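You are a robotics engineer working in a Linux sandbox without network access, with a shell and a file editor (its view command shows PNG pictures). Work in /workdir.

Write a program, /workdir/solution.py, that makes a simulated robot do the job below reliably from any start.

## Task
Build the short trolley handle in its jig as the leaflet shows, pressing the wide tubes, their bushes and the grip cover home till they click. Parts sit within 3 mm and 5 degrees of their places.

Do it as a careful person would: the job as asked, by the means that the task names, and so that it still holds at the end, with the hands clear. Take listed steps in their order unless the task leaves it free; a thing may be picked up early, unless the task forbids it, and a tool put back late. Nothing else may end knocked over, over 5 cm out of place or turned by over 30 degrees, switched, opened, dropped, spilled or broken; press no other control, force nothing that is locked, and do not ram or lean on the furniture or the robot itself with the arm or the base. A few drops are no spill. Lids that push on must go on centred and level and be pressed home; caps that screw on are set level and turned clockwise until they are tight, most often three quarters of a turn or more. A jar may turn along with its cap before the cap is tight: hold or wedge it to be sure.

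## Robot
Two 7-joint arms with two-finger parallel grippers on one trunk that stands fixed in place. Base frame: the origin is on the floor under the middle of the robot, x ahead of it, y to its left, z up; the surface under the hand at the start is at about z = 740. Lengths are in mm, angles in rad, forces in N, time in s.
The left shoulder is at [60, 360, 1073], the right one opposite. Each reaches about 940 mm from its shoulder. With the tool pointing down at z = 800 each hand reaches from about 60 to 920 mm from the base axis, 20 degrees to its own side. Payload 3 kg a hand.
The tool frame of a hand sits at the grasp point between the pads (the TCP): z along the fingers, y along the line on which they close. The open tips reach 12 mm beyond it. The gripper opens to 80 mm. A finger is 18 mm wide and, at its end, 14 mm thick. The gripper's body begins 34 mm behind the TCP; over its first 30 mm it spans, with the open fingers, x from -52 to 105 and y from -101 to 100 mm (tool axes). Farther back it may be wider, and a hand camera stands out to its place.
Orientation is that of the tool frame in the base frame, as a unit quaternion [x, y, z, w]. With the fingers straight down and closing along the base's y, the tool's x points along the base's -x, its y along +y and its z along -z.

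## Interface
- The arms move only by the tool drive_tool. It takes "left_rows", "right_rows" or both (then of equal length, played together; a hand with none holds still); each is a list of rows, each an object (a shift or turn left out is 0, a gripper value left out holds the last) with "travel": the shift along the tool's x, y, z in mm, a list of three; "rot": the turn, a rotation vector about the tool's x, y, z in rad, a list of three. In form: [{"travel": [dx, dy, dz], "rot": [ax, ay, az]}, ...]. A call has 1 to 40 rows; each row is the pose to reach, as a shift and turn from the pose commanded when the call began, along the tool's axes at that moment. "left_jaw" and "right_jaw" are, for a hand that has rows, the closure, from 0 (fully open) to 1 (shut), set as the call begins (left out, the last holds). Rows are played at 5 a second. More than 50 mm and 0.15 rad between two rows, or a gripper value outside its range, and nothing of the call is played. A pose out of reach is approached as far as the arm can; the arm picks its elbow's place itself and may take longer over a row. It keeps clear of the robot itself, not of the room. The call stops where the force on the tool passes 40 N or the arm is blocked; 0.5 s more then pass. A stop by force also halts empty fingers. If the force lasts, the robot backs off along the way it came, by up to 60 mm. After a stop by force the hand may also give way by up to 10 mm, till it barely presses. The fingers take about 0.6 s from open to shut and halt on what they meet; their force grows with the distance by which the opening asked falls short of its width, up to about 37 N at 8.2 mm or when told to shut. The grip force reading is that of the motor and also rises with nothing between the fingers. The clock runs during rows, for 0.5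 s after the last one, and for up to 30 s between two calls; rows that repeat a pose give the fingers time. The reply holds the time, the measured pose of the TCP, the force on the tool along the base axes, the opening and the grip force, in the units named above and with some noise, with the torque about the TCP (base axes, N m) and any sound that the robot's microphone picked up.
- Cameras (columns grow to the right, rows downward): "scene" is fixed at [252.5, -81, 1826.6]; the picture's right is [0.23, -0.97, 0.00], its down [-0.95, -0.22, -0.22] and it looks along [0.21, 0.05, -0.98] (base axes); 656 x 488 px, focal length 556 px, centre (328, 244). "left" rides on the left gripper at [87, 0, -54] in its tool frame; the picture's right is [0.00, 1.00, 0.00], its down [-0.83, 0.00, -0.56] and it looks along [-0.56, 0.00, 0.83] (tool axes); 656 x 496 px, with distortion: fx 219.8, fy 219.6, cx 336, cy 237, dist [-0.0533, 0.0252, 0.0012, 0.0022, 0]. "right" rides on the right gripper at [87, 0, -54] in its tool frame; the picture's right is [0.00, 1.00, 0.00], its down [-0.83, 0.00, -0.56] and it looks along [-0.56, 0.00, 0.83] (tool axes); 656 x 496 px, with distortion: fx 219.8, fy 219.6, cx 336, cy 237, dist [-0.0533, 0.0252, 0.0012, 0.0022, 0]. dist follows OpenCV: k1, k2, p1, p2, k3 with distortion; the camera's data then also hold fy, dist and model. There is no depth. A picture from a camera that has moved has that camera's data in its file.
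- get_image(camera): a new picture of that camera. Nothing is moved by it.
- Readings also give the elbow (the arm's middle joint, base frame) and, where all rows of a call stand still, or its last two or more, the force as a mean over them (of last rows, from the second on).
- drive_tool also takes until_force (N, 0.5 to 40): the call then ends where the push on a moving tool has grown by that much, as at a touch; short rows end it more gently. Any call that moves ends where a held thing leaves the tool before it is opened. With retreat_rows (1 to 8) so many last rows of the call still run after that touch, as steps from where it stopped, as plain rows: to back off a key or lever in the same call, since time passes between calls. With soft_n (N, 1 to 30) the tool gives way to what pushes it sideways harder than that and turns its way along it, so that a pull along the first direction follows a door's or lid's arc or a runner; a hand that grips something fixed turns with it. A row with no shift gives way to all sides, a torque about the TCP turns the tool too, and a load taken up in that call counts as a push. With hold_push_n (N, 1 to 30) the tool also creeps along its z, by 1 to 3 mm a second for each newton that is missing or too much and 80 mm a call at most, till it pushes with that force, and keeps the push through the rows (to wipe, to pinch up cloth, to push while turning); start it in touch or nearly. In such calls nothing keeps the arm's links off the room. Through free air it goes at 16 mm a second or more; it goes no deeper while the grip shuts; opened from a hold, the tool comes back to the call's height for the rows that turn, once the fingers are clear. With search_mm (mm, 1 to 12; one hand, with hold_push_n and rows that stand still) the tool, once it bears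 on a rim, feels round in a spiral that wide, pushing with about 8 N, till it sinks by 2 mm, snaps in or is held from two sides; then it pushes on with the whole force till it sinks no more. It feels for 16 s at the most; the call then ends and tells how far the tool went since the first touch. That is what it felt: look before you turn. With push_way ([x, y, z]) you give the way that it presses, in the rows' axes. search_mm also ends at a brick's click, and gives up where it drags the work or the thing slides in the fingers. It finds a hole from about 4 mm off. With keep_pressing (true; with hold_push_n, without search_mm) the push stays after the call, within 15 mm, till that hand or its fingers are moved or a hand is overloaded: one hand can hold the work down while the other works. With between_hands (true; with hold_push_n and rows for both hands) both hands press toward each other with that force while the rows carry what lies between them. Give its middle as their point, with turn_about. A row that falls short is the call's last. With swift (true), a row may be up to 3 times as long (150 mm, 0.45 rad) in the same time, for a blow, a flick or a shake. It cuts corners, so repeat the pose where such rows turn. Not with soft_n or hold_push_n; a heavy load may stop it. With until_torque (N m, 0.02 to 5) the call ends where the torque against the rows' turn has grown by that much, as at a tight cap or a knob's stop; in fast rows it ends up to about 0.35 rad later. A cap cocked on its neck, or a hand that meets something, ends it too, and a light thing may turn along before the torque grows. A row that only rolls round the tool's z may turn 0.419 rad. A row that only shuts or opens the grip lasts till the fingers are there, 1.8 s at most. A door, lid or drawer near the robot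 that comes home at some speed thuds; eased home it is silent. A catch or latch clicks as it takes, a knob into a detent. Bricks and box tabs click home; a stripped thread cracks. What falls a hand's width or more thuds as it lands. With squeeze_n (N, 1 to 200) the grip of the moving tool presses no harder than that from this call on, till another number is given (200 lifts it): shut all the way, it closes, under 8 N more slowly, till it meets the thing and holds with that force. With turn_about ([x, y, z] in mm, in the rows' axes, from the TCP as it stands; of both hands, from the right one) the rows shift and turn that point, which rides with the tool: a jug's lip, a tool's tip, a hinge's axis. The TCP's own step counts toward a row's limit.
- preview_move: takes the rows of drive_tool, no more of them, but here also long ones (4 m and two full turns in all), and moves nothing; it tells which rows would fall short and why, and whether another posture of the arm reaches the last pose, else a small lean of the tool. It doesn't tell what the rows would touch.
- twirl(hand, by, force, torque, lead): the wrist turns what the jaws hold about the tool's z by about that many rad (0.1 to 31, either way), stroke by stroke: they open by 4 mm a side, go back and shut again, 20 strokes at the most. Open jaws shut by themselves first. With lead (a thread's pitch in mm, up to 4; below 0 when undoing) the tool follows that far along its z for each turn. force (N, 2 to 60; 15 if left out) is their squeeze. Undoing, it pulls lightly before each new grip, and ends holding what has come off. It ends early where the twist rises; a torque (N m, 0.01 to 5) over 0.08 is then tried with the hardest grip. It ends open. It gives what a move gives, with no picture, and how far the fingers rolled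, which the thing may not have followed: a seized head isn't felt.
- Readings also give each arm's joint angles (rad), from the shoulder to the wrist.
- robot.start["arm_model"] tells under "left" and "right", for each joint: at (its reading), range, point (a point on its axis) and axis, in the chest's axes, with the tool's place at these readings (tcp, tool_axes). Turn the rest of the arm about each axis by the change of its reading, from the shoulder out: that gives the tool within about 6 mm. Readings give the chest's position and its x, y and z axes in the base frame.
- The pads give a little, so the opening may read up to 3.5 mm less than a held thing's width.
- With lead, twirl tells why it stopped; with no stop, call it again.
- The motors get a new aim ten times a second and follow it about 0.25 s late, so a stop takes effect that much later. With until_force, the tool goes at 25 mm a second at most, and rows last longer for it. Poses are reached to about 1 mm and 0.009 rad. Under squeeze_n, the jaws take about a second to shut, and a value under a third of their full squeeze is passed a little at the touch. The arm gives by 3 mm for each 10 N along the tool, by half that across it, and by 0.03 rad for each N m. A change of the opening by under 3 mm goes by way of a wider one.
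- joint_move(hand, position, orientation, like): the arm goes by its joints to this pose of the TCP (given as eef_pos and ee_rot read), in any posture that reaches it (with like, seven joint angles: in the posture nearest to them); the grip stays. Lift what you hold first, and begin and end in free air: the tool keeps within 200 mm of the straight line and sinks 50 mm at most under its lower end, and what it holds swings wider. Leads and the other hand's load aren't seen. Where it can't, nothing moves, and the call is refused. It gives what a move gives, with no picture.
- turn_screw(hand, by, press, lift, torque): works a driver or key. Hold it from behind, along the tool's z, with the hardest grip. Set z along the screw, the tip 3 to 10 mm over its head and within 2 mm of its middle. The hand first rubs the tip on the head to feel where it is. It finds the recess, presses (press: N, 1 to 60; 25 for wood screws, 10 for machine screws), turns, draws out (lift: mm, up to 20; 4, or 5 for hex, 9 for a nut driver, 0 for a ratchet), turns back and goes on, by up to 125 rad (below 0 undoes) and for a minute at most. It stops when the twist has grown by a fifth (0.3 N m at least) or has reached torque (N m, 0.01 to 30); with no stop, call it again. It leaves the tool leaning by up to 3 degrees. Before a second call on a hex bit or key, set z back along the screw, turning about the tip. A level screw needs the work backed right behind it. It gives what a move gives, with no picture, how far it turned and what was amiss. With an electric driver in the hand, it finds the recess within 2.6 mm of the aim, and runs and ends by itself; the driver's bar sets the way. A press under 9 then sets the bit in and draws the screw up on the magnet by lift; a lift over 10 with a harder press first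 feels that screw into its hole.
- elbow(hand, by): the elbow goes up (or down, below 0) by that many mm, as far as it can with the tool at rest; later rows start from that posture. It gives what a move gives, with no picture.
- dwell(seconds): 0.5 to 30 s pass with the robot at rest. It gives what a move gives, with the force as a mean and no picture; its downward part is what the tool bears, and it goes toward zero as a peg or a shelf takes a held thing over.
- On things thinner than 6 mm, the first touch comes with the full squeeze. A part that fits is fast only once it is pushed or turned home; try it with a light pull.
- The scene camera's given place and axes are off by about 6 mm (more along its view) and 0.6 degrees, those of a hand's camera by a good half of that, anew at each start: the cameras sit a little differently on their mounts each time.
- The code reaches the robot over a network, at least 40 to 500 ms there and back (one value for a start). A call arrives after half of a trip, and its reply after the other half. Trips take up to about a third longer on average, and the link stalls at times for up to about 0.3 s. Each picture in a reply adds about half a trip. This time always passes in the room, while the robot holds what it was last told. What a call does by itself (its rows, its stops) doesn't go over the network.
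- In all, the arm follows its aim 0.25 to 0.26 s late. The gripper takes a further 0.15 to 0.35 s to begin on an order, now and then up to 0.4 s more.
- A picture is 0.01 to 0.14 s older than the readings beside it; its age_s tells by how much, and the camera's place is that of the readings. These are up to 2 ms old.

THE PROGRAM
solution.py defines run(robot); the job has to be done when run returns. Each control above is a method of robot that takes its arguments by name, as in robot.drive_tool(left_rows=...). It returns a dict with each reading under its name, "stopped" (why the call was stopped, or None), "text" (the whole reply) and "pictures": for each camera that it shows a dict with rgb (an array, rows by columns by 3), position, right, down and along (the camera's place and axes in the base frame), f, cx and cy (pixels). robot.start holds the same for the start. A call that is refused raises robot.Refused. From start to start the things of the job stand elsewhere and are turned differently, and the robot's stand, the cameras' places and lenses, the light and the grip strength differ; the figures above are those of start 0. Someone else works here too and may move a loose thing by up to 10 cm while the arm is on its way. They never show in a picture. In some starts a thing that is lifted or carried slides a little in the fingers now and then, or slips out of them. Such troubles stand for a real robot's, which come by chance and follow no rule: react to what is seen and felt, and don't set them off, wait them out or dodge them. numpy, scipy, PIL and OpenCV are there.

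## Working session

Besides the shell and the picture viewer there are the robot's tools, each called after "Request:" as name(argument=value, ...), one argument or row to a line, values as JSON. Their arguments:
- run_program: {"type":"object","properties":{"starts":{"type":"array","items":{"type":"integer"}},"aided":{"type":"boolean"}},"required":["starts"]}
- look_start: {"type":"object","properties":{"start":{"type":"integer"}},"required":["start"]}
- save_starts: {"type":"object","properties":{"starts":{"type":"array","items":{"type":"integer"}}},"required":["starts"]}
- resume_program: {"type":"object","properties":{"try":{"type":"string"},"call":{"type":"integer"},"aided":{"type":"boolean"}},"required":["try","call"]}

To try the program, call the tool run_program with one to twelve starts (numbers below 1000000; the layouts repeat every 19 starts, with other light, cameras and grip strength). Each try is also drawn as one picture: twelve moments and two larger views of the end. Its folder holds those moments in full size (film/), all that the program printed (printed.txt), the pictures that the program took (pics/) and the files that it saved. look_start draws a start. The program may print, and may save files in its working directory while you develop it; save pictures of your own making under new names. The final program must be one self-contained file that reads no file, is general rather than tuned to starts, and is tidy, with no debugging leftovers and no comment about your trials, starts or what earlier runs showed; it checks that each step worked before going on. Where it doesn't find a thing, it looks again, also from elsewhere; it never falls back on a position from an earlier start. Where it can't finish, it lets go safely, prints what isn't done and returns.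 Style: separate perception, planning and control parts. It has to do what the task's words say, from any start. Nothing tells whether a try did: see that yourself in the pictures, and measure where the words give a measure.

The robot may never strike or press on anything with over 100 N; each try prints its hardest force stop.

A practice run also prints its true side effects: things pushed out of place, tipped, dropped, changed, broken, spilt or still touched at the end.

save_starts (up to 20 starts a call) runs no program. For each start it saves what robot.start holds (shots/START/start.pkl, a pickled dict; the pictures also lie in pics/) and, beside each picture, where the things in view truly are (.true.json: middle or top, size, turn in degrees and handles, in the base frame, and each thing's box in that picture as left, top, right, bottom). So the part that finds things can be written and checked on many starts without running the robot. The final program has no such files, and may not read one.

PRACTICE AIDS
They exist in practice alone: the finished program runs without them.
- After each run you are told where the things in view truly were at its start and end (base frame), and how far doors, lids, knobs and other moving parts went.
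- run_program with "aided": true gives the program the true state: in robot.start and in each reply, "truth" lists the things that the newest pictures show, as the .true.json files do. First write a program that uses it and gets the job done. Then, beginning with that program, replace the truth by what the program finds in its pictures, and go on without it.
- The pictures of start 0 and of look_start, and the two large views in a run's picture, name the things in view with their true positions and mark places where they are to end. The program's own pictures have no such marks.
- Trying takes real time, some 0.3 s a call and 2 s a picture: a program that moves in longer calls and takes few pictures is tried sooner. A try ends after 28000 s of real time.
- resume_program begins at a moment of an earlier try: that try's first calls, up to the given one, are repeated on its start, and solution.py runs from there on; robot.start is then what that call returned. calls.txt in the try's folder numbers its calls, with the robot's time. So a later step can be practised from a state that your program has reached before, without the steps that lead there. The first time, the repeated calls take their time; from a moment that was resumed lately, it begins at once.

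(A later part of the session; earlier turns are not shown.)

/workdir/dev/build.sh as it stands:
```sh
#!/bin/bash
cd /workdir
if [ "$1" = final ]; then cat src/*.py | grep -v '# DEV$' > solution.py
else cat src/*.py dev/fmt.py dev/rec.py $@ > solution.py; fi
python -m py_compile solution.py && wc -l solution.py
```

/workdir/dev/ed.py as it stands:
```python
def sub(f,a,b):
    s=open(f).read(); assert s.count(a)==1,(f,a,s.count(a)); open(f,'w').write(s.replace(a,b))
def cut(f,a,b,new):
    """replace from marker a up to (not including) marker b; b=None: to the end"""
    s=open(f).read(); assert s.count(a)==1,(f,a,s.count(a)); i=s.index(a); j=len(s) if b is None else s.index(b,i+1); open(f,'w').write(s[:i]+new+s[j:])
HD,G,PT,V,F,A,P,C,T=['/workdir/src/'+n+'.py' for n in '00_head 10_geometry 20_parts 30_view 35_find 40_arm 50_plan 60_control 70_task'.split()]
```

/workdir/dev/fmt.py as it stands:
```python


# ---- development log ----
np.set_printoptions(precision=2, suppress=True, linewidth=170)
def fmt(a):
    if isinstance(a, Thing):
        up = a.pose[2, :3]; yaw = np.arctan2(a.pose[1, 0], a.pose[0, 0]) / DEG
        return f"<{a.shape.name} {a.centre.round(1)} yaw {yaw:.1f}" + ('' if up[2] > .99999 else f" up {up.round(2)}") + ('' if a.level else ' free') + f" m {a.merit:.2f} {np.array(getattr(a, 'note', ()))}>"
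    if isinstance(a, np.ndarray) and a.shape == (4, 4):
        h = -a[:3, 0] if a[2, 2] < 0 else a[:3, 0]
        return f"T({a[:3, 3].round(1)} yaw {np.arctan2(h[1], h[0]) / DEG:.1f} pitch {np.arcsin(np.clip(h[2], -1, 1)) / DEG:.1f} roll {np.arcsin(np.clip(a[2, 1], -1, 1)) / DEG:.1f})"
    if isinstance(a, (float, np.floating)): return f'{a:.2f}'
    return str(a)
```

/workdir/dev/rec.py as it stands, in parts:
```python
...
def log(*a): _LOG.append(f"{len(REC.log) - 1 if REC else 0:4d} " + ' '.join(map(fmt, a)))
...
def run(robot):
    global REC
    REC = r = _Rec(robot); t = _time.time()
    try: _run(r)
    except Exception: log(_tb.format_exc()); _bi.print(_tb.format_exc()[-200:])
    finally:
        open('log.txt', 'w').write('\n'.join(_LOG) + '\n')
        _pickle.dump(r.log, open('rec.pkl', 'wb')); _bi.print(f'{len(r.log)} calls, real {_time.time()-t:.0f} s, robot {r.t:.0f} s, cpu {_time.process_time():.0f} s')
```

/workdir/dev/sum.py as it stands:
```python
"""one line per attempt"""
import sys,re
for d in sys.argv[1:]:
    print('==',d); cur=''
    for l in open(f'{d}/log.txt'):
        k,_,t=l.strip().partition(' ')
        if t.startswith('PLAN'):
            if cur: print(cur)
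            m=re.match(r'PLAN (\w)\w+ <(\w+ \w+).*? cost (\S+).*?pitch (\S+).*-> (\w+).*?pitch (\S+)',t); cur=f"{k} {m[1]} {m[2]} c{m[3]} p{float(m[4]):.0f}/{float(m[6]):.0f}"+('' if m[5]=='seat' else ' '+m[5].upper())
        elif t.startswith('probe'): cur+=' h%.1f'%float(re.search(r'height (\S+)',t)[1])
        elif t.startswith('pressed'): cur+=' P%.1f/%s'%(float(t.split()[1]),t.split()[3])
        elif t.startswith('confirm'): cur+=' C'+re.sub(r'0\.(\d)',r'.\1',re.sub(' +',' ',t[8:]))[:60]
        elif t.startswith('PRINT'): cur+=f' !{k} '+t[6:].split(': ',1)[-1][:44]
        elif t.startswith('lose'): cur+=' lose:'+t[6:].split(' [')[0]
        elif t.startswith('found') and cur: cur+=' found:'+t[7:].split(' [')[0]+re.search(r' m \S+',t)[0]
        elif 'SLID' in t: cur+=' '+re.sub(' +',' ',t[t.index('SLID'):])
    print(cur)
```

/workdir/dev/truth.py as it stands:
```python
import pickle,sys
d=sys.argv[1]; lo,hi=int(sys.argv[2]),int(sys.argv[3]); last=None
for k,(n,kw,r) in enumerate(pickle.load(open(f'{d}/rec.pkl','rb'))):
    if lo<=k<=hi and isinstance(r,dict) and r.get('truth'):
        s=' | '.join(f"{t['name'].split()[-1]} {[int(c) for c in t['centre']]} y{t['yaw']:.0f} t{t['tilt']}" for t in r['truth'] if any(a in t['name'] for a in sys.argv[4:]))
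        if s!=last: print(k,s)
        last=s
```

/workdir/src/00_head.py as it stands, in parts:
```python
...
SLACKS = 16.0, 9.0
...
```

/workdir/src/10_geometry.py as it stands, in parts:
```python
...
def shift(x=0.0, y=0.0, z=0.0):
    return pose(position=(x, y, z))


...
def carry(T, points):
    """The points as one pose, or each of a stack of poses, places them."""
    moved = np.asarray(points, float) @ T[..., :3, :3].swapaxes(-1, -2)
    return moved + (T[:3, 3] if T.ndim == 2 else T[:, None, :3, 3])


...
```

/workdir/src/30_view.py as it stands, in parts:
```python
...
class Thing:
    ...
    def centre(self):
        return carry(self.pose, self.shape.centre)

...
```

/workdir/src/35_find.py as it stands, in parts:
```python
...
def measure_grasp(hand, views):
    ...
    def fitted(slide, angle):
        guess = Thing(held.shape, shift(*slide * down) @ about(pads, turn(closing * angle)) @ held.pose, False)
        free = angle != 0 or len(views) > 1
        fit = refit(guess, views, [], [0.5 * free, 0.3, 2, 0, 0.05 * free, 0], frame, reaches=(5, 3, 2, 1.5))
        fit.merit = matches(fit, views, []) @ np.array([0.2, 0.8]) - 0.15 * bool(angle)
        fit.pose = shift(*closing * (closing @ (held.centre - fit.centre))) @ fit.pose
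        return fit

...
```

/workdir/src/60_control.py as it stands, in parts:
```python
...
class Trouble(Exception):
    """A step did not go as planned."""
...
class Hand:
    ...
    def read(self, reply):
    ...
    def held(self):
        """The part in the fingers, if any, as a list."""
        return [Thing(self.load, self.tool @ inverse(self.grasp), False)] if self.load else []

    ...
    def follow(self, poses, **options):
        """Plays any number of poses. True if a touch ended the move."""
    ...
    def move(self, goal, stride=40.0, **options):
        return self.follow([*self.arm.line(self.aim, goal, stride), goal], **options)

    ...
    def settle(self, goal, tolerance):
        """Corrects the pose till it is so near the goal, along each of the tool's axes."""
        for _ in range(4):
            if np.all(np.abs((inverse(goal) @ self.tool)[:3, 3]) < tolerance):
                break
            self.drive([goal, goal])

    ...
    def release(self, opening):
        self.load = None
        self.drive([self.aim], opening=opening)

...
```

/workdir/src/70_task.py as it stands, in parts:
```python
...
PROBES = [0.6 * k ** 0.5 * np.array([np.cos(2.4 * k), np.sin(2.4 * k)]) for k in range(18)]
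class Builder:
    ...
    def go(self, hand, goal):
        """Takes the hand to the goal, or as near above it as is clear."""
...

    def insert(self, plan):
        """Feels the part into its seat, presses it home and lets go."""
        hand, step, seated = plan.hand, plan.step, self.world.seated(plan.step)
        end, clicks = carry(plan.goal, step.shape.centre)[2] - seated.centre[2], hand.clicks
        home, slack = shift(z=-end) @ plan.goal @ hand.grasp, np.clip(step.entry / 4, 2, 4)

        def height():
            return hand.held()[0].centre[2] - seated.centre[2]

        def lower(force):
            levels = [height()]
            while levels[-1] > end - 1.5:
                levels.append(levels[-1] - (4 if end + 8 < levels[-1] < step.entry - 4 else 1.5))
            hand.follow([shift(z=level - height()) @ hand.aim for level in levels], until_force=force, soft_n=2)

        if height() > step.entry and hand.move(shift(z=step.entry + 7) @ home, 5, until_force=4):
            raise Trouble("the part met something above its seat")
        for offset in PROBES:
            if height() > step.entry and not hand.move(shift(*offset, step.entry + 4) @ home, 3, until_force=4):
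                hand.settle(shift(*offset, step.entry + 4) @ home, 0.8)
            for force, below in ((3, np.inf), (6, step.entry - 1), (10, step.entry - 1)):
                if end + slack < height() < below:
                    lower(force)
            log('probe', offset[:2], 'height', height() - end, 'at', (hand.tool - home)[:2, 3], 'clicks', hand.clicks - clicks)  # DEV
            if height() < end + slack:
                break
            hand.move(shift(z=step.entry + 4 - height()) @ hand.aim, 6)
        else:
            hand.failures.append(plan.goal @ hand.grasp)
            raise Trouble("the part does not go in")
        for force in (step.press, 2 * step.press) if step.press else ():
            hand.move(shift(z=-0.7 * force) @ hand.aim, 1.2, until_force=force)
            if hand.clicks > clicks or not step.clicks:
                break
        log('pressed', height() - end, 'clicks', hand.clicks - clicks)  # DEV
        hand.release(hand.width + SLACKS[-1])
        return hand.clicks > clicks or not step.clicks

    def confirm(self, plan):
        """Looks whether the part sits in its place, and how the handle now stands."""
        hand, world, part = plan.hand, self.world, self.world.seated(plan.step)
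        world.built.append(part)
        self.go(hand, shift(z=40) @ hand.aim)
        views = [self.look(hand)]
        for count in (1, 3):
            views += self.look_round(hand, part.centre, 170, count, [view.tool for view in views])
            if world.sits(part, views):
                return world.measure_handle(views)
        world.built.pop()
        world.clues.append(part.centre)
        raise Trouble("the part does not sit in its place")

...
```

Request:
run_program(
  starts=[1,3,8,9,10,12,13,15,17,18],
  aided=true,
)

```text
start 1: the program ran to its end; ended at 1002 s after 445 calls; force stops 0; side effects: none; picture: runs/020_start1/film.png
truly, at the start (base frame, mm): foot bracket middle [503.0, 475.0, 757.0], turned -95.0 degrees; top bezel middle [594.0, 476.0, 746.0], turned -85.0 degrees; grip shell middle [663.0, 481.0, 762.0], turned -87.0 degrees; button bar middle [801.0, -263.0, 750.0], turned -134.0 degrees; narrow tube middle [711.0, -67.0, 808.0], turned -83.0 degrees; push rod middle [718.0, -126.0, 800.0], turned -83.0 degrees; return spring middle [583.0, -38.0, 751.0], turned -164.0 degrees; narrow tube middle [770.0, -60.0, 808.0], turned -83.0 degrees; push rod middle [777.0, -119.0, 800.0], turned -83.0 degrees; return spring middle [815.0, 112.0, 751.0], turned -149.0 degrees; grip cover middle [808.0, 365.0, 749.0], turned -89.0 degrees; wide tube middle [599.0, 22.0, 750.0], turned -82.0 degrees; guide bush middle [524.0, 302.0, 751.0], turned 48.0 degrees; wide tube middle [530.0, 241.0, 780.0], turned -151.0 degrees; guide bush middle [525.0, -290.0, 751.0], turned 58.0 degrees; spring stand middle [595.0, -152.0, 748.0], turned -90.0 degrees
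truly, at the end (base frame, mm): foot bracket middle [636.0, 200.0, 767.0], turned 90.0 degrees; top bezel middle [636.0, 199.0, 854.0], turned -90.0 degrees; grip shell middle [636.0, 199.0, 896.0], turned -90.0 degrees; button bar middle [636.0, 199.0, 922.0], turned -90.0 degrees; narrow tube middle [636.0, 130.0, 826.0], turned -90.0 degrees; narrow tube middle [636.0, 270.0, 826.0], turned -90.0 degrees; grip cover middle [636.0, 199.0, 914.0], turned -90.0 degrees; wide tube middle [636.0, 270.0, 806.0], turned -91.0 degrees; guide bush middle [636.0, 130.0, 849.0], turned 90.0 degrees; wide tube middle [636.0, 130.0, 806.0], turned 90.0 degrees; guide bush middle [636.0, 270.0, 849.0], turned 90.0 degrees
445 The handle is built.
446 calls, real 1445 s, robot 728 s, cpu 119 s

start 3: the program ran to its end; ended at 984 s after 524 calls; force stops 0; side effects: none; picture: runs/020_start3/film.png
truly, at the start (base frame, mm): foot bracket middle [414.0, 187.0, 757.0], turned -88.0 degrees; top bezel middle [569.0, 405.0, 746.0], turned -23.0 degrees; grip shell middle [567.0, 246.0, 762.0], turned 89.0 degrees; button bar middle [420.0, -384.0, 750.0], turned -86.0 degrees; narrow tube middle [627.0, -227.0, 808.0], turned -96.0 degrees; push rod middle [621.0, -287.0, 800.0], turned -96.0 degrees; return spring middle [672.0, -398.0, 751.0], turned 60.0 degrees; narrow tube middle [687.0, -233.0, 808.0], turned -96.0 degrees; push rod middle [681.0, -293.0, 800.0], turned -96.0 degrees; return spring middle [410.0, -140.0, 751.0], turned -68.0 degrees; grip cover middle [664.0, 204.0, 749.0], turned 63.0 degrees; wide tube middle [412.0, -64.0, 780.0], turned -155.0 degrees; guide bush middle [682.0, 30.0, 751.0], turned -127.0 degrees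; wide tube middle [424.0, 2.0, 780.0], turned -10.0 degrees; guide bush middle [618.0, -72.0, 751.0], turned -53.0 degrees; spring stand middle [495.0, -352.0, 748.0], turned -90.0 degrees
truly, at the end (base frame, mm): foot bracket middle [535.0, 0.0, 767.0], turned -90.0 degrees; top bezel middle [535.0, -1.0, 854.0], turned -90.0 degrees; grip shell middle [536.0, 0.0, 896.0], turned 90.0 degrees; button bar middle [535.0, -1.0, 922.0], turned -91.0 degrees; grip cover middle [536.0, 0.0, 914.0], turned 90.0 degrees; wide tube middle [535.0, -70.0, 806.0], turned -90.0 degrees; guide bush middle [535.0, 70.0, 849.0], turned -90.0 degrees; wide tube middle [535.0, 70.0, 806.0], turned -90.0 degrees
524 The handle is built.
525 calls, real 1491 s, robot 654 s, cpu 145 s

start 8: the program ran to its end; ended at 937 s after 514 calls; force stops 0; side effects: none; picture: runs/020_start8/film.png
truly, at the start (base frame, mm): foot bracket middle [402.0, 286.0, 757.0], turned -94.0 degrees; top bezel middle [508.0, 341.0, 746.0], turned 92.0 degrees; grip shell middle [566.0, 315.0, 762.0], turned -89.0 degrees; button bar middle [589.0, -459.0, 750.0], turned -6.0 degrees; narrow tube middle [586.0, -219.0, 808.0], turned -82.0 degrees; push rod middle [595.0, -278.0, 800.0], turned -82.0 degrees; return spring middle [663.0, 42.0, 751.0], turned -80.0 degrees; narrow tube middle [646.0, -210.0, 808.0], turned -82.0 degrees; push rod middle [654.0, -270.0, 800.0], turned -82.0 degrees; return spring middle [614.0, -49.0, 751.0], turned 13.0 degrees; grip cover middle [665.0, 254.0, 749.0], turned 97.0 degrees; wide tube middle [559.0, -371.0, 780.0], turned -122.0 degrees; guide bush middle [449.0, -160.0, 751.0], turned 165.0 degrees; wide tube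 middle [655.0, -358.0, 780.0], turned -176.0 degrees; guide bush middle [420.0, 50.0, 751.0], turned -154.0 degrees; tube stand middle [615.0, -211.0, 755.0], turned -82.0 degrees
truly, at the end (base frame, mm): foot bracket middle [535.0, 50.0, 767.0], turned -90.0 degrees; top bezel middle [535.0, 50.0, 854.0], turned 90.0 degrees; grip shell middle [535.0, 50.0, 896.0], turned -90.0 degrees; button bar middle [536.0, 50.0, 922.0], turned 90.0 degrees; narrow tube middle [536.0, -20.0, 826.0], turned -90.0 degrees; narrow tube middle [535.0, 120.0, 826.0], turned -90.0 degrees; grip cover middle [535.0, 50.0, 914.0], turned 91.0 degrees; wide tube middle [535.0, -20.0, 806.0], turned -90.0 degrees; guide bush middle [535.0, 120.0, 849.0], turned -90.0 degrees; wide tube middle [535.0, 120.0, 806.0], turned 90.0 degrees; guide bush middle [535.0, -20.0, 849.0], turned -90.0 degrees
514 The handle is built.
515 calls, real 1426 s, robot 618 s, cpu 136 s

start 9: the simulator could not run this start; take another

start 10: the program ran to its end; ended at 1038 s after 478 calls; force stops 0; side effects: none; picture: runs/020_start10/film.png
truly, at the start (base frame, mm): foot bracket middle [637.0, 455.0, 757.0], turned -19.0 degrees; top bezel middle [504.0, 90.0, 746.0], turned 92.0 degrees; grip shell middle [674.0, 283.0, 762.0], turned 102.0 degrees; button bar middle [443.0, 109.0, 750.0], turned 78.0 degrees; narrow tube middle [661.0, -233.0, 808.0], turned -91.0 degrees; push rod middle [660.0, -293.0, 800.0], turned -91.0 degrees; return spring middle [815.0, -275.0, 751.0], turned -73.0 degrees; narrow tube middle [721.0, -234.0, 808.0], turned -91.0 degrees; push rod middle [720.0, -294.0, 800.0], turned -91.0 degrees; return spring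 middle [525.0, -454.0, 751.0], turned 22.0 degrees; grip cover middle [768.0, 286.0, 749.0], turned -94.0 degrees; wide tube middle [677.0, -23.0, 780.0], turned -93.0 degrees; guide bush middle [748.0, 142.0, 751.0], turned -88.0 degrees; wide tube middle [704.0, 79.0, 780.0], turned -52.0 degrees; guide bush middle [752.0, -66.0, 751.0], turned 119.0 degrees; leaflet middle [929.0, 124.0, 873.0], turned -93.0 degrees
truly, at the end (base frame, mm): foot bracket middle [585.0, 50.0, 767.0], turned -90.0 degrees; top bezel middle [586.0, 50.0, 854.0], turned 90.0 degrees; grip shell middle [586.0, 50.0, 896.0], turned 90.0 degrees; button bar middle [586.0, 50.0, 922.0], turned 89.0 degrees; narrow tube middle [585.0, -20.0, 826.0], turned -90.0 degrees; narrow tube middle [586.0, 120.0, 826.0], turned -90.0 degrees; grip cover middle [586.0, 50.0, 914.0], turned -90.0 degrees; wide tube middle [585.0, -20.0, 806.0], turned -90.0 degrees; guide bush middle [585.0, -20.0, 849.0], turned -90.0 degrees; wide tube middle [586.0, 120.0, 806.0], turned -90.0 degrees; guide bush middle [586.0, 120.0, 849.0], turned 90.0 degrees
478 The handle is built.
479 calls, real 1447 s, robot 646 s, cpu 134 s

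start 12: the program ran to its end; ended at 862 s after 450 calls; force stops 0; side effects: none; picture: runs/020_start12/film.png
truly, at the start (base frame, mm): foot bracket middle [515.0, 210.0, 757.0], turned 86.0 degrees; top bezel middle [618.0, 403.0, 746.0], turned -106.0 degrees; grip shell middle [792.0, 65.0, 762.0], turned -92.0 degrees; button bar middle [488.0, -179.0, 750.0], turned 93.0 degrees; narrow tube middle [664.0, -187.0, 808.0], turned -89.0 degrees; push rod middle [665.0, -247.0, 800.0], turned -89.0 degrees; return spring middle [828.0, -194.0, 751.0], turned 2.0 degrees; narrow tube middle [724.0, -186.0, 808.0], turned -89.0 degrees; push rod middle [725.0, -246.0, 800.0], turned -89.0 degrees; return spring middle [595.0, -104.0, 751.0], turned 152.0 degrees; grip cover middle [769.0, 279.0, 749.0], turned 66.0 degrees; wide tube middle [520.0, 73.0, 780.0], turned -125.0 degrees; guide bush middle [510.0, -32.0, 751.0], turned -131.0 degrees; wide tube middle [526.0, -316.0, 780.0], turned 1.0 degrees; guide bush middle [561.0, -165.0, 751.0], turned 140.0 degrees; spring stand middle [595.0, -302.0, 748.0], turned -90.0 degrees
truly, at the end (base frame, mm): foot bracket middle [635.0, 50.0, 767.0], turned 90.0 degrees; top bezel middle [635.0, 51.0, 854.0], turned -90.0 degrees; grip shell middle [636.0, 51.0, 896.0], turned -90.0 degrees; button bar middle [636.0, 50.0, 922.0], turned 90.0 degrees; narrow tube middle [635.0, 121.0, 826.0], turned -90.0 degrees; narrow tube middle [636.0, -19.0, 826.0], turned -90.0 degrees; grip cover middle [636.0, 51.0, 914.0], turned 90.0 degrees; wide tube middle [635.0, -20.0, 806.0], turned -90.0 degrees; guide bush middle [635.0, -20.0, 849.0], turned -90.0 degrees; wide tube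 middle [635.0, 120.0, 806.0], turned 90.0 degrees; guide bush middle [635.0, 120.0, 849.0], turned 90.0 degrees
450 The handle is built.
451 calls, real 1389 s, robot 649 s, cpu 129 s

start 13: the simulator could not run this start; take another

start 15: the simulator could not run this start; take another

start 17: the simulator could not run this start; take another

start 18: the simulator could not run this start; take another
```

```bash
cd /workdir; ls -d runs/020*; for s in 9 13 15 17 18; do ls runs/020_start$s 2>/dev/null | wc -l; done; dmesg 2>/dev/null | tail -5 | cut -c1-200; free -m; for s in 1 3 8 10 12; do python dev/sum.py runs/020_start$s | grep -E '==|!|RELAY|ASIDE|h[0-9.]+ h' | cut -c1-200; done
```

```text
runs/020_start1
runs/020_start10
runs/020_start12
runs/020_start13
runs/020_start15
runs/020_start17
runs/020_start18
runs/020_start3
runs/020_start8
runs/020_start9
105
114
103
96
122
               total        used        free      shared  buff/cache   available
Mem:            3984         359        3236          13         620        3624
Swap:              0           0           0
== runs/020_start1
154 l guide bush c0.82 p-0/-0 h6.5 h-0.3 P-0.3/1 C[ .65 .52 .44 .36 .06 -.17 -.27]
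182 l guide bush c1.98 p-0/-0 h6.3 h0.0 P-0.3/1 C[ .69 .61 .54 .48 .31 -.05 -.08]
421 l grip cover c0.26 p-0/-0 h0.2 P-0.8/1 C[ .77 .56 .44 .34 .23 .03 -.17] !445 The handle is built.
== runs/020_start3
106 l wide tube c0.50 p-6/-6 h15.9 h1.2 P0.1/1 C[.7 .63 .6 .59 .6 .57 .44]
159 l guide bush c0.44 p-0/-0 h6.6 h0.6 P0.3/1 C[ .77 .58 .49 .44 .25 .08 -.04]
307 l return spring c2.18 p-0/-0 !321 the part slipped out of the fingers found:return spring m 0.61
338 l return spring c2.33 p-0/-0 !354 the part slipped out of the fingers found:return spring m 0.59
397 r push rod c1.92 p-24/-24 SLID [-1.8 4.3 -0. ] !413 the part has slid in the fingers
471 l grip cover c0.27 p-0/-0 lose:grip cover !478 the part is not where it was found:grip cover m 0.72
495 l grip cover c0.31 p6/6 h-0.5 P-0.8/1 C[ .79 .62 .5 .4 .2 .06 -.14] !524 The handle is built.
== runs/020_start8
58 r foot bracket c2.73 p-0/-0 h4.7 h0.4 P0.4/0 C[.76 .64 .58 .54 .55 .54 .38]
119 r wide tube c0.64 p-0/-0 SLID [-0. -1.9 -0. ] h17.8 h19.8 h18.4 h18.7 h20.0 h18.9 h18.5 h18.9 h18.1 h19.8 h19.9 h19.1 h19.9 h17.4 h19.8 h20.2 h18.1 h19.8 !200 the part does not go in
200 r wide tube c0.28 p0/0 h18.4 h3.2 P2.0/1 C[.64 .62 .58 .54 .5 .44 .38]
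488 l grip cover c9.09 p6/6 h1.6 P0.3/1 C[ .75 .54 .45 .37 .25 .08 -.19] !514 The handle is built.
== runs/020_start10
63 l top bezel c6.97 p-13/-13 ASIDE found:top bezel m 0.79
196 r guide bush c0.63 p-0/-0 h7.4 h7.1 h7.7 h8.3 h0.5 P0.4/1 C[ .61 .5 .44 .36 .23 -.04 -.23]
452 l grip cover c4.42 p-0/-0 h1.2 P-0.0/1 C[ .82 .61 .45 .37 .27 .05 -.17] !478 The handle is built.
== runs/020_start12
120 r wide tube c0.57 p-6/-6 !127 the part lies otherwise than it seemed
427 l grip cover c0.30 p-0/-0 h0.8 P-0.5/1 C[ .76 .55 .42 .36 .25 .05 -.11] !450 The handle is built.
```

```bash
cd /workdir && for s in 9 13 15 17 18 12; do ls -l --time-style=+%T runs/020_start$s | grep -v ' v_' | awk '{print $5,$6,$7}' | tr '\n' ';'; ls -l --time-style=+%T runs/020_start$s | tail -1 | awk '{print $6,$7}'; tail -2 runs/020_start$s/printed.txt 2>/dev/null; done; awk '$1>=119 && $1<=143' runs/020_start8/log.txt | grep -v GRIP | cut -c1-220;  python dev/truth.py runs/020_start8 128 142 "wide tube" | cut -c1-200
```

```text
  ;12288 16:46:10 pics;0 16:35:33 printed.txt;110913 16:35:32 solution.py;16:46:10 v_0342_right.png
  ;12288 16:46:06 pics;0 16:34:42 printed.txt;110913 16:34:42 solution.py;16:46:06 v_0371_left.png
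  ;12288 16:46:10 pics;0 16:35:34 printed.txt;110913 16:35:33 solution.py;16:46:10 v_0344_right.png
  ;12288 16:46:10 pics;0 16:35:08 printed.txt;110913 16:35:07 solution.py;16:46:10 v_0344_left.png
  ;12288 16:46:09 pics;0 16:35:09 printed.txt;110913 16:35:08 solution.py;16:46:09 v_0384_right.png
  ;10065 00:00:00 calls.txt;4096 16:58:06 film;1321701 00:00:00 film.png;66979 16:57:49 log.txt;12288 16:57:46 pics;72 16:57:49 printed.txt;1922454 16:57:49 rec.pkl;110913 16:34:40 solution.py;16:57:46 v_0449_left.png
450 The handle is built.
451 calls, real 1389 s, robot 649 s, cpu 129 s
 119    . look right
 119 confirm [0.64 0.6  0.62 0.58 0.57 0.55 0.38]
 119 frame T([534.4  49.5 740. ] yaw -90.0 pitch 0.0 roll 0.0)
 119 options 0.60
 119 PLAN right <wide tube [ 655.7 -357.6  780. ] yaw -172.1 m 0.66 [0.71 0.   0.61]> cost 0.64 w 27.70 43.70 T([ 655.7 -357.6  791.2] yaw 97.9 pitch -0.0 roll 0.0) -> seat T([534.5 119.5 817.2] yaw 180.0 pitch -0.0 roll
 120    . 255s r 14 T([ 602.4 -285.6  890.2] yaw 60.2 pitch 0.3 roll -0.0) e [-0.5  1.7 -0.8] F [ 0.7 -0.2  0.3] w 28.70   
 121    . look right
 121 update <wide tube [ 655.9 -357.6  780. ] yaw -176.2 m 0.75 [0.92 0.   0.58]> moved [0.2 0.  0. ] last 0.75 [0.92 0.   0.58]
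 122    . 256s r 1 T([ 602.4 -285.7  890.1] yaw 60.1 pitch 0.2 roll 0.0) e [-0.1  0.2 -0.2] F [-0.  -0.1  0.1] w 43.50 {'right_jaw': 0.45}  
 123    . 258s r 8 T([ 655.5 -359.1  850.7] yaw 93.9 pitch 0.2 roll -0.0) e [-0.4 -1.5 -0.3] F [0.4 0.5 0.6] w 43.50   
 124    . 259s r 2 T([ 656.1 -358.7  844.2] yaw 93.9 pitch 0.2 roll -0.0) e [ 0.2 -1.1  0.2] F [-0.1 -1.   0.7] w 43.50 {'until_force': 6}  
 125    . look right
 125 update <wide tube [ 655.2 -357.7  780. ] yaw -176.7 m 0.78 [0.95 0.01 0.61]> moved [-0.68 -0.06  0.  ] last 0.78 [0.95 0.02 0.64]
 126    . 261s r 2 T([ 655.7 -359.2  838.4] yaw 93.3 pitch 0.2 roll 0.1) e [ 0.5 -1.5  0.4] F [0.2 0.1 0.4] w 43.50   
 127    . 264s r 13 T([ 656.1 -357.8  791.8] yaw 93.3 pitch 0.2 roll -0.0) e [ 0.9 -0.1  0.5] F [-1.2 -0.7 -0.7] w 43.50 {'until_force': 5}  
 128    . 265s r 2 T([ 656.1 -357.7  791.9] yaw 93.3 pitch 0.2 roll -0.0) e [ 0.9 -0.   0.6] F [-0.4  0.1  0.1] w 43.50   
 129    . 266s r 2 T([ 655.5 -357.5  791.6] yaw 93.4 pitch 0.2 roll -0.0) e [0.3 0.2 0.4] F [ 1.1 -0.4  0.4] w 43.50   
 130    . 268s r 1 T([ 655.5 -357.6  791.5] yaw 93.3 pitch -0.2 roll 0.1) e [0.2 0.  0.1] F [-0.1 -0.   0. ] w 27.30 {'right_jaw': 1.0}  
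 131    . look right
 132    . 270s r 6 T([ 654.3 -356.9  814.9] yaw 93.4 pitch -0.4 roll 0.1) e [-1.1  0.7 -0.5] F [ 0.2 -0.7  0.1] w 27.30 {'until_force': 15}  
 133    . 276s r 28 T([534.9 120.6 918. ] yaw 179.9 pitch 0.3 roll -0.1) e [ 0.6  1.1 -1.6] F [ 1.1 -0.1 -0.4] w 27.30   
 134    . look right
 134 grasp 0.67 SLID [-0.  -1.9 -0. ]
 135    . 280s r 17 T([533.9 118.9 842.3] yaw 179.9 pitch 0.3 roll 0.0) e [-0.4 -0.6  1.6] F [ 0.3  0.3 -0.5] w 27.30 {'until_force': 4}  
 136    . 281s r 3 T([533.8 118.9 838.5] yaw 179.9 pitch 0.3 roll 0.0) e [-0.5 -0.6  0.8] F [ 0.5  0.3 -1. ] w 27.30 {'until_force': 4}  
 137    . 283s r 14 T([535.4 119.2 833.5] yaw 179.9 pitch 0.2 roll -0.1) e [ 1.2 -0.1 20. ] F [ 0.5  0.5 -0.3] w 27.30 {'until_force': 3, 'soft_n': 2} stopped in row 7 (right hand): TOUCHc 
 137 probe [0. 0.] height 17.78 at [ 1.08 -0.29] clicks 0
 138    . 284s r 2 T([534.8 119.4 838.4] yaw 179.9 pitch 0.3 roll 0.0) e [-0.6  0.2  0.7] F [ 0.8  0.1 -0.9] w 27.30   
 139    . 285s r 2 T([533.6 119.5 838.5] yaw 179.9 pitch 0.3 roll 0.0) e [-0.3 -0.4  0.8] F [-0.1 -0.5 -0.4] w 27.30 {'until_force': 4}  
 140    . 287s r 14 T([533.6 119.8 835.5] yaw 179.9 pitch 0.3 roll 0.0) e [-0.2  0.  22. ] F [-0.4  0.3  0.7] w 27.30 {'until_force': 3, 'soft_n': 2} stopped in row 6 (right hand): TOUCHc 
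 140 probe [-0.44  0.41] height 19.78 at [-0.72  0.31] clicks 0
 141    . 288s r 2 T([533.4 119.7 837.5] yaw 179.9 pitch 0.3 roll 0.0) e [-0.2 -0.1 -0.2] F [0.2 0.2 0.4] w 27.30   
 142    . 289s r 2 T([534.  119.  837.4] yaw 179.9 pitch 0.3 roll 0.0) e [-0.4  0.4 -0.3] F [ 0.4  0.6 -0.2] w 27.30 {'until_force': 4}  
 143    . 290s r 14 T([535.  119.3 834.1] yaw 179.9 pitch 0.2 roll 0.0) e [ 0.7  0.5 21. ] F [ 0.3 -0.9  1.1] w 27.30 {'until_force': 3, 'soft_n': 2} stopped in row 6 (right hand): TOUCHc 
 143 probe [ 0.07 -0.85] height 18.38 at [ 0.68 -0.19] clicks 0
128 tube [535, -21, 806] y-90 t0 | tube [655, -358, 780] y-176 t0
130 tube [535, -21, 806] y-90 t0 | tube [655, -357, 780] y-176 t0
132 tube [535, -21, 806] y-90 t0 | tube [654, -356, 803] y-176 t0
133 tube [535, -21, 806] y-90 t0 | tube [534, 121, 906] y-90 t0
135 tube [535, -21, 806] y-90 t0 | tube [533, 119, 831] y-90 t0
136 tube [535, -21, 806] y-90 t0 | tube [533, 119, 827] y-90 t0
137 tube [534, -21, 806] y-90 t0 | tube [534, 119, 822] y-90 t0
138 tube [535, -21, 806] y-90 t0 | tube [534, 119, 827] y-90 t0
139 tube [535, -21, 806] y-90 t0 | tube [533, 120, 827] y-90 t0
140 tube [535, -21, 806] y-90 t0 | tube [533, 120, 824] y-90 t0
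141 tube [535, -21, 806] y-90 t0 | tube [533, 120, 826] y-90 t0
142 tube [535, -21, 806] y-90 t0 | tube [533, 119, 826] y-90 t0
```

```bash
cd /workdir && cat > /tmp/e.py <<'E'
exec(open('/workdir/dev/ed.py').read())
cut(T,'    def insert(self','    def confirm','''    def insert(self, plan):
        """Feels the part into its seat, presses it home and lets go. False if a click that was due did not come."""
        hand, step, seated = plan.hand, plan.step, self.world.seated(plan.step)
        end, clicks = carry(plan.goal, step.shape.centre)[2] - seated.centre[2], hand.clicks
        home, rim = shift(z=-end) @ plan.goal @ hand.grasp, step.entry

        def height():
            return hand.held()[0].centre[2] - seated.centre[2]

        def down():
            return height() < end + np.clip(step.entry / 3, 2.5, 4) + 2 * (hand.clicks > clicks)

        def lower(force):
            levels = [height()]
            while levels[-1] > end - 1.5:
                levels.append(levels[-1] - (4 if end + 8 < levels[-1] < step.entry - 4 else 1.5))
            hand.follow([shift(z=level - height()) @ hand.aim for level in levels], until_force=force, soft_n=2)

        if height() > rim and hand.move(shift(z=rim + 7) @ home, 5, until_force=4):
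            raise Trouble("the part met something above its seat")
        for offset in PROBES:
            if height() > rim and not hand.move(shift(*offset, rim + 4) @ home, 3, until_force=4):
                hand.settle(shift(*offset, rim + 4) @ home, 0.8)
            lower(3)
            rim = max(rim, height())
            for force in (6, 10):
                if not down() and height() < rim - 1:
                    lower(force)
            log('probe', offset[:2], 'height', height() - end, 'at', (hand.tool - home)[:2, 3], 'clicks', hand.clicks - clicks)  # DEV
            if down():
                break
            hand.move(shift(z=rim + 4 - height()) @ hand.aim, 6)
        else:
            hand.failures.append(plan.goal @ hand.grasp)
            raise Trouble("the part does not go in")
        for force in (step.press, 2 * step.press) if step.press else ():
            hand.move(shift(z=-0.7 * force) @ hand.aim, 1.2, until_force=force)
            if hand.clicks > clicks or not step.clicks:
                break
        log('pressed', height() - end, 'clicks', hand.clicks - clicks)  # DEV
        hand.release(hand.width + SLACKS[-1])
        return hand.clicks > clicks or not step.clicks

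''')
sub(F,'''        fit.pose = shift(*closing * (closing @ (held.centre - fit.centre))) @ fit.pose
''','''        _, across, lifted = (held.centre - fit.centre) @ frame[:3, :3]
        fit.pose = shift(*closing * across + down * max(lifted, 0) * (not free)) @ fit.pose
''')
sub('/workdir/dev/rec.py',"cpu {_time.process_time():.0f} s')","cpu {_time.process_time():.0f} s, {__import__(\"resource\").getrusage(0).ru_maxrss // 1024} MB')")
E
python /tmp/e.py; for d in runs/01[789]_* runs/020_*; do [ -f $d/log.txt ] && awk -v d=$d '/jaw.: 1.0/{g=$3+0} /left the tool/{print d,$1,$3-g "s",$6,$7,$8,$9; f=1} f&&/ found /{print "     ",substr($0,6,110); f=0}' $d/log.txt; done
```

```text
runs/017_start1 86 21s T([636. 200. 789.9] yaw
runs/017_start1 86 -186s in row 2 (left
runs/018_start5 119 6s T([ 760. -320.5 954.5]
      found <wide tube [ 837.4 -361.6  753.8] yaw 177.8 up [1. 0. 0.] m 0.78 [0.96 0.09 0.69]>
runs/018_start6 72 6s T([635.2 149.8 875.6] yaw
      found <foot bracket [554.4 166.6 756.8] yaw -86.8 m 0.82 [0.99 0.   0.65]>
runs/019_start11 100 2s T([495. 426.4 782.7] yaw
      found <foot bracket [493.8 427.3 756.8] yaw 89.3 m 0.76 [0.94 0.04 0.61]>
runs/019_start16 299 5s T([ 697.7 -211.8 997.9]
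      found <return spring [ 714.8 -153.6  748.3] yaw 166.8 up [-0.01  0.99  0.13] free m 0.60 [0.7  0.01 0.51]>
runs/019_start16 470 7s T([ 781. 163.5 1005.
      found <grip cover [830.5 252.5 749.2] yaw 143.5 up [-0.  0. -1.] m 0.66 [0.64 0.   0.69]>
runs/019_start4 268 7s T([553.6 22.1 939.2] yaw
      found <guide bush [562.  -78.4 753.3] yaw -87.5 up [ 0.   -0.97 -0.24] m 0.80 [0.95 0.   0.65]>
runs/019_start4 299 6s T([ 594.4 -419.8 1040.
      found <guide bush [ 928.8 -331.5  750.9] yaw -90.8 m 0.78 [0.9  0.01 0.67]>
runs/019_start7 95 6s T([635.7 99.2 885.4] yaw
      found <foot bracket [613.5 158.8 770.7] yaw 90.6 up [-0.04  0.02  1.  ] free m 0.55 [0.9  0.14 0.41]>
runs/020_start3 321 4s T([ 410. -137.6 987.8]
      found <return spring [ 409.8 -140.8  751. ] yaw 38.7 m 0.61 [0.94 0.06 0.35]>
runs/020_start3 354 4s T([ 418.8 -125.7 986.6]
      found <return spring [ 406.7 -139.3  751. ] yaw -26.5 m 0.59 [0.94 0.11 0.33]>
```

```bash
cd /workdir && rm -rf runs/020_start{9,13,15,17,18}; dev/build.sh
```

```text
2168 solution.py
```

Request:
run_program(
  starts=[9,13,15,17,18,11],
  aided=true,
)

```text
start 9: the program ran to its end; ended at 999 s after 461 calls; force stops 0; side effects: none; picture: runs/021_start9/film.png
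truly, at the start (base frame, mm): foot bracket middle [470.0, 420.0, 757.0], turned 95.0 degrees; top bezel middle [463.0, 148.0, 746.0], turned 113.0 degrees; grip shell middle [585.0, 243.0, 762.0], turned -72.0 degrees; button bar middle [523.0, -90.0, 750.0], turned -78.0 degrees; narrow tube middle [628.0, -278.0, 808.0], turned -89.0 degrees; push rod middle [630.0, -338.0, 800.0], turned -89.0 degrees; return spring middle [696.0, -49.0, 751.0], turned -171.0 degrees; narrow tube middle [688.0, -276.0, 808.0], turned -89.0 degrees; push rod middle [690.0, -336.0, 800.0], turned -89.0 degrees; return spring middle [778.0, -280.0, 751.0], turned -179.0 degrees; grip cover middle [737.0, 304.0, 749.0], turned -68.0 degrees; wide tube middle [445.0, -161.0, 780.0], turned 49.0 degrees; guide bush middle [459.0, -34.0, 751.0], turned 168.0 degrees; wide tube middle [755.0, -142.0, 780.0], turned 143.0 degrees; guide bush middle [833.0, -225.0, 751.0], turned 90.0 degrees; tube stand middle [658.0, -273.0, 755.0], turned -89.0 degrees
truly, at the end (base frame, mm): foot bracket middle [586.0, 0.0, 767.0], turned 90.0 degrees; top bezel middle [586.0, 1.0, 854.0], turned 90.0 degrees; grip shell middle [586.0, 1.0, 896.0], turned -90.0 degrees; button bar middle [586.0, 1.0, 922.0], turned -90.0 degrees; narrow tube middle [586.0, -69.0, 826.0], turned -90.0 degrees; narrow tube middle [586.0, 71.0, 826.0], turned -90.0 degrees; grip cover middle [586.0, 1.0, 914.0], turned -90.0 degrees; wide tube middle [586.0, 70.0, 806.0], turned 90.0 degrees; guide bush middle [586.0, 70.0, 849.0], turned 90.0 degrees; wide tube middle [585.0, -70.0, 806.0], turned 90.0 degrees; guide bush middle [585.0, -70.0, 849.0], turned 91.0 degrees
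461 The handle is built.
462 calls, real 753 s, robot 595 s, cpu 101 s, 469 MB

start 13: the program ran to its end; ended at 959 s after 461 calls; force stops 0; side effects: none; picture: runs/021_start13/film.png
truly, at the start (base frame, mm): foot bracket middle [456.0, 358.0, 757.0], turned 107.0 degrees; top bezel middle [561.0, 450.0, 746.0], turned -92.0 degrees; grip shell middle [707.0, 265.0, 762.0], turned 72.0 degrees; button bar middle [431.0, -121.0, 750.0], turned -89.0 degrees; narrow tube middle [640.0, -122.0, 808.0], turned -101.0 degrees; push rod middle [629.0, -181.0, 800.0], turned -101.0 degrees; return spring middle [494.0, -172.0, 751.0], turned 160.0 degrees; narrow tube middle [699.0, -133.0, 808.0], turned -101.0 degrees; push rod middle [688.0, -192.0, 800.0], turned -101.0 degrees; return spring middle [489.0, -234.0, 751.0], turned 142.0 degrees; grip cover middle [688.0, 477.0, 749.0], turned -54.0 degrees; wide tube middle [435.0, -253.0, 780.0], turned -67.0 degrees; guide bush middle [686.0, -281.0, 751.0], turned -8.0 degrees; wide tube middle [475.0, 6.0, 780.0], turned 36.0 degrees; guide bush middle [476.0, 108.0, 751.0], turned 158.0 degrees; spring stand middle [545.0, -202.0, 748.0], turned -90.0 degrees
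truly, at the end (base frame, mm): foot bracket middle [585.0, 150.0, 767.0], turned 90.0 degrees; top bezel middle [586.0, 150.0, 854.0], turned -90.0 degrees; grip shell middle [585.0, 150.0, 896.0], turned 89.0 degrees; button bar middle [586.0, 150.0, 922.0], turned -91.0 degrees; narrow tube middle [586.0, 220.0, 826.0], turned -90.0 degrees; grip cover middle [585.0, 150.0, 914.0], turned -90.0 degrees; wide tube middle [585.0, 220.0, 806.0], turned -90.0 degrees; guide bush middle [585.0, 80.0, 849.0], turned -90.0 degrees; wide tube middle [585.0, 80.0, 806.0], turned 90.0 degrees; guide bush middle [585.0, 220.0, 849.0], turned 89.0 degrees
461 The handle is built.
462 calls, real 741 s, robot 597 s, cpu 87 s, 464 MB

start 15: the program ran to its end; ended at 909 s after 442 calls; force stops 0; side effects: none; picture: runs/021_start15/film.png
truly, at the start (base frame, mm): foot bracket middle [478.0, 392.0, 757.0], turned -90.0 degrees; top bezel middle [556.0, 396.0, 746.0], turned -104.0 degrees; grip shell middle [461.0, 166.0, 762.0], turned 100.0 degrees; button bar middle [455.0, -299.0, 750.0], turned 59.0 degrees; narrow tube middle [614.0, -162.0, 808.0], turned -87.0 degrees; push rod middle [616.0, -222.0, 800.0], turned -87.0 degrees; return spring middle [506.0, -20.0, 751.0], turned -108.0 degrees; narrow tube middle [674.0, -159.0, 808.0], turned -87.0 degrees; push rod middle [676.0, -219.0, 800.0], turned -87.0 degrees; return spring middle [678.0, -2.0, 751.0], turned -141.0 degrees; grip cover middle [726.0, 277.0, 749.0], turned -124.0 degrees; wide tube middle [536.0, -172.0, 780.0], turned -180.0 degrees; guide bush middle [464.0, 3.0, 751.0], turned 101.0 degrees; wide tube middle [775.0, -116.0, 780.0], turned -140.0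 degrees; guide bush middle [676.0, 112.0, 751.0], turned 24.0 degrees; tube stand middle [643.0, -156.0, 755.0], turned -87.0 degrees
truly, at the end (base frame, mm): foot bracket middle [585.0, 100.0, 767.0], turned -90.0 degrees; top bezel middle [585.0, 100.0, 854.0], turned -90.0 degrees; grip shell middle [585.0, 101.0, 896.0], turned 90.0 degrees; button bar middle [584.0, 100.0, 922.0], turned 90.0 degrees; narrow tube middle [585.0, 30.0, 826.0], turned -90.0 degrees; narrow tube middle [585.0, 171.0, 826.0], turned -90.0 degrees; grip cover middle [585.0, 101.0, 914.0], turned -90.0 degrees; wide tube middle [585.0, 30.0, 806.0], turned -90.0 degrees; guide bush middle [585.0, 170.0, 849.0], turned 90.0 degrees; wide tube middle [585.0, 170.0, 806.0], turned -90.0 degrees; guide bush middle [585.0, 30.0, 849.0], turned 90.0 degrees
442 The handle is built.
443 calls, real 714 s, robot 554 s, cpu 105 s, 519 MB

start 17: the program ran to its end; ended at 2312 s after 893 calls; force stops 0; side effects: none; picture: runs/021_start17/film.png
truly, at the start (base frame, mm): foot bracket middle [466.0, 335.0, 757.0], turned -79.0 degrees; top bezel middle [542.0, 325.0, 746.0], turned -92.0 degrees; grip shell middle [622.0, 364.0, 762.0], turned -85.0 degrees; button bar middle [508.0, -175.0, 750.0], turned -48.0 degrees; narrow tube middle [639.0, -228.0, 808.0], turned -90.0 degrees; push rod middle [638.0, -288.0, 800.0], turned -90.0 degrees; return spring middle [584.0, -283.0, 751.0], turned -55.0 degrees; narrow tube middle [699.0, -228.0, 808.0], turned -90.0 degrees; push rod middle [698.0, -288.0, 800.0], turned -90.0 degrees; return spring middle [445.0, -349.0, 751.0], turned -120.0 degrees; grip cover middle [702.0, 211.0, 749.0], turned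 90.0 degrees; wide tube middle [771.0, 94.0, 780.0], turned -81.0 degrees; guide bush middle [684.0, 48.0, 751.0], turned -175.0 degrees; wide tube middle [482.0, 179.0, 780.0], turned 60.0 degrees; guide bush middle [717.0, -24.0, 751.0], turned -58.0 degrees; spring stand middle [545.0, -302.0, 748.0], turned -90.0 degrees
truly, at the end (base frame, mm): foot bracket middle [585.0, 50.0, 767.0], turned -90.0 degrees; top bezel middle [542.0, 325.0, 746.0], turned -92.0 degrees; grip shell middle [622.0, 364.0, 762.0], turned -85.0 degrees; button bar middle [508.0, -175.0, 750.0], turned -48.0 degrees; narrow tube middle [585.0, -20.0, 826.0], turned -90.0 degrees; push rod middle [638.0, -288.0, 800.0], turned -90.0 degrees; return spring middle [584.0, -283.0, 751.0], turned -55.0 degrees; narrow tube middle [699.0, -228.0, 808.0], turned -91.0 degrees; push rod middle [698.0, -288.0, 800.0], turned -90.0 degrees; return spring middle [445.0, -349.0, 751.0], turned -120.0 degrees; grip cover middle [702.0, 211.0, 749.0], turned 90.0 degrees; wide tube middle [585.0, -20.0, 806.0], turned -90.0 degrees; guide bush middle [585.0, 120.0, 849.0], turned -90.0 degrees; wide tube middle [585.0, 120.0, 806.0], turned 90.0 degrees; guide bush middle [585.0, -20.0, 849.0], turned -90.0 degrees
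891 Giving up: the narrow tube could not be fitted
894 calls, real 1717 s, robot 1202 s, cpu 460 s, 511 MB

start 18: the program ran to its end; ended at 890 s after 468 calls; force stops 0; side effects: none; picture: runs/021_start18/film.png
truly, at the start (base frame, mm): foot bracket middle [451.0, 314.0, 757.0], turned -93.0 degrees; top bezel middle [552.0, 440.0, 746.0], turned -87.0 degrees; grip shell middle [623.0, 356.0, 762.0], turned -84.0 degrees; button bar middle [473.0, 46.0, 750.0], turned 42.0 degrees; narrow tube middle [628.0, -185.0, 808.0], turned -94.0 degrees; push rod middle [624.0, -244.0, 800.0], turned -94.0 degrees; return spring middle [652.0, -23.0, 751.0], turned -73.0 degrees; narrow tube middle [688.0, -189.0, 808.0], turned -94.0 degrees; push rod middle [684.0, -249.0, 800.0], turned -94.0 degrees; return spring middle [697.0, -19.0, 751.0], turned -6.0 degrees; grip cover middle [705.0, 356.0, 749.0], turned -92.0 degrees; wide tube middle [660.0, -369.0, 780.0], turned -136.0 degrees; guide bush middle [670.0, 155.0, 751.0], turned 11.0 degrees; wide tube middle [787.0, -147.0, 780.0], turned 27.0 degrees; guide bush middle [442.0, -191.0, 751.0], turned -10.0 degrees; spring stand middle [545.0, -252.0, 748.0], turned -90.0 degrees
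truly, at the end (base frame, mm): foot bracket middle [586.0, 99.0, 767.0], turned -90.0 degrees; top bezel middle [586.0, 100.0, 854.0], turned -90.0 degrees; grip shell middle [586.0, 99.0, 896.0], turned -90.0 degrees; button bar middle [587.0, 100.0, 922.0], turned 90.0 degrees; narrow tube middle [586.0, 29.0, 826.0], turned -90.0 degrees; narrow tube middle [586.0, 169.0, 826.0], turned -90.0 degrees; grip cover middle [586.0, 99.0, 914.0], turned -90.0 degrees; wide tube middle [586.0, 29.0, 806.0], turned -90.0 degrees; guide bush middle [586.0, 29.0, 849.0], turned 90.0 degrees; wide tube middle [586.0, 169.0, 806.0], turned -90.0 degrees; guide bush middle [586.0, 169.0, 849.0], turned 90.0 degrees
468 The handle is built.
469 calls, real 710 s, robot 564 s, cpu 92 s, 487 MB

start 11: the program ran to its end; ended at 1387 s after 672 calls; force stops 0; side effects: none; picture: runs/021_start11/film.png
truly, at the start (base frame, mm): foot bracket middle [495.0, 427.0, 757.0], turned -91.0 degrees; top bezel middle [580.0, 436.0, 746.0], turned -83.0 degrees; grip shell middle [692.0, 502.0, 762.0], turned -77.0 degrees; button bar middle [517.0, 112.0, 750.0], turned 71.0 degrees; narrow tube middle [705.0, -84.0, 808.0], turned -97.0 degrees; push rod middle [698.0, -144.0, 800.0], turned -97.0 degrees; return spring middle [604.0, -232.0, 751.0], turned -43.0 degrees; narrow tube middle [765.0, -92.0, 808.0], turned -97.0 degrees; push rod middle [757.0, -151.0, 800.0], turned -97.0 degrees; return spring middle [704.0, 116.0, 751.0], turned 24.0 degrees; grip cover middle [760.0, 295.0, 749.0], turned -126.0 degrees; wide tube middle [838.0, -107.0, 780.0], turned -177.0 degrees; guide bush middle [726.0, -277.0, 751.0], turned 57.0 degrees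; wide tube middle [885.0, -40.0, 780.0], turned -164.0 degrees; guide bush middle [754.0, 157.0, 751.0], turned 126.0 degrees; spring stand middle [595.0, -152.0, 748.0], turned -90.0 degrees
truly, at the end (base frame, mm): foot bracket middle [635.0, 200.0, 767.0], turned -90.0 degrees; top bezel middle [580.0, 436.0, 746.0], turned -83.0 degrees; grip shell middle [692.0, 502.0, 762.0], turned -77.0 degrees; button bar middle [517.0, 112.0, 750.0], turned 71.0 degrees; narrow tube middle [636.0, 130.0, 826.0], turned -90.0 degrees; push rod middle [698.0, -144.0, 800.0], turned -97.0 degrees; return spring middle [604.0, -232.0, 751.0], turned -43.0 degrees; narrow tube middle [704.0, 286.0, 752.0], turned 163.0 degrees; push rod middle [757.0, -151.0, 800.0], turned -97.0 degrees; return spring middle [559.0, -26.0, 751.0], turned -64.0 degrees; grip cover middle [763.0, 294.0, 749.0], turned -124.0 degrees; wide tube middle [635.0, 270.0, 806.0], turned -90.0 degrees; guide bush middle [635.0, 270.0, 849.0], turned -90.0 degrees; wide tube middle [635.0, 130.0, 806.0], turned -90.0 degrees; guide bush middle [635.0, 130.0, 849.0], turned -90.0 degrees
670 Giving up: the narrow tube could not be fitted
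673 calls, real 1129 s, robot 793 s, cpu 288 s, 522 MB
```

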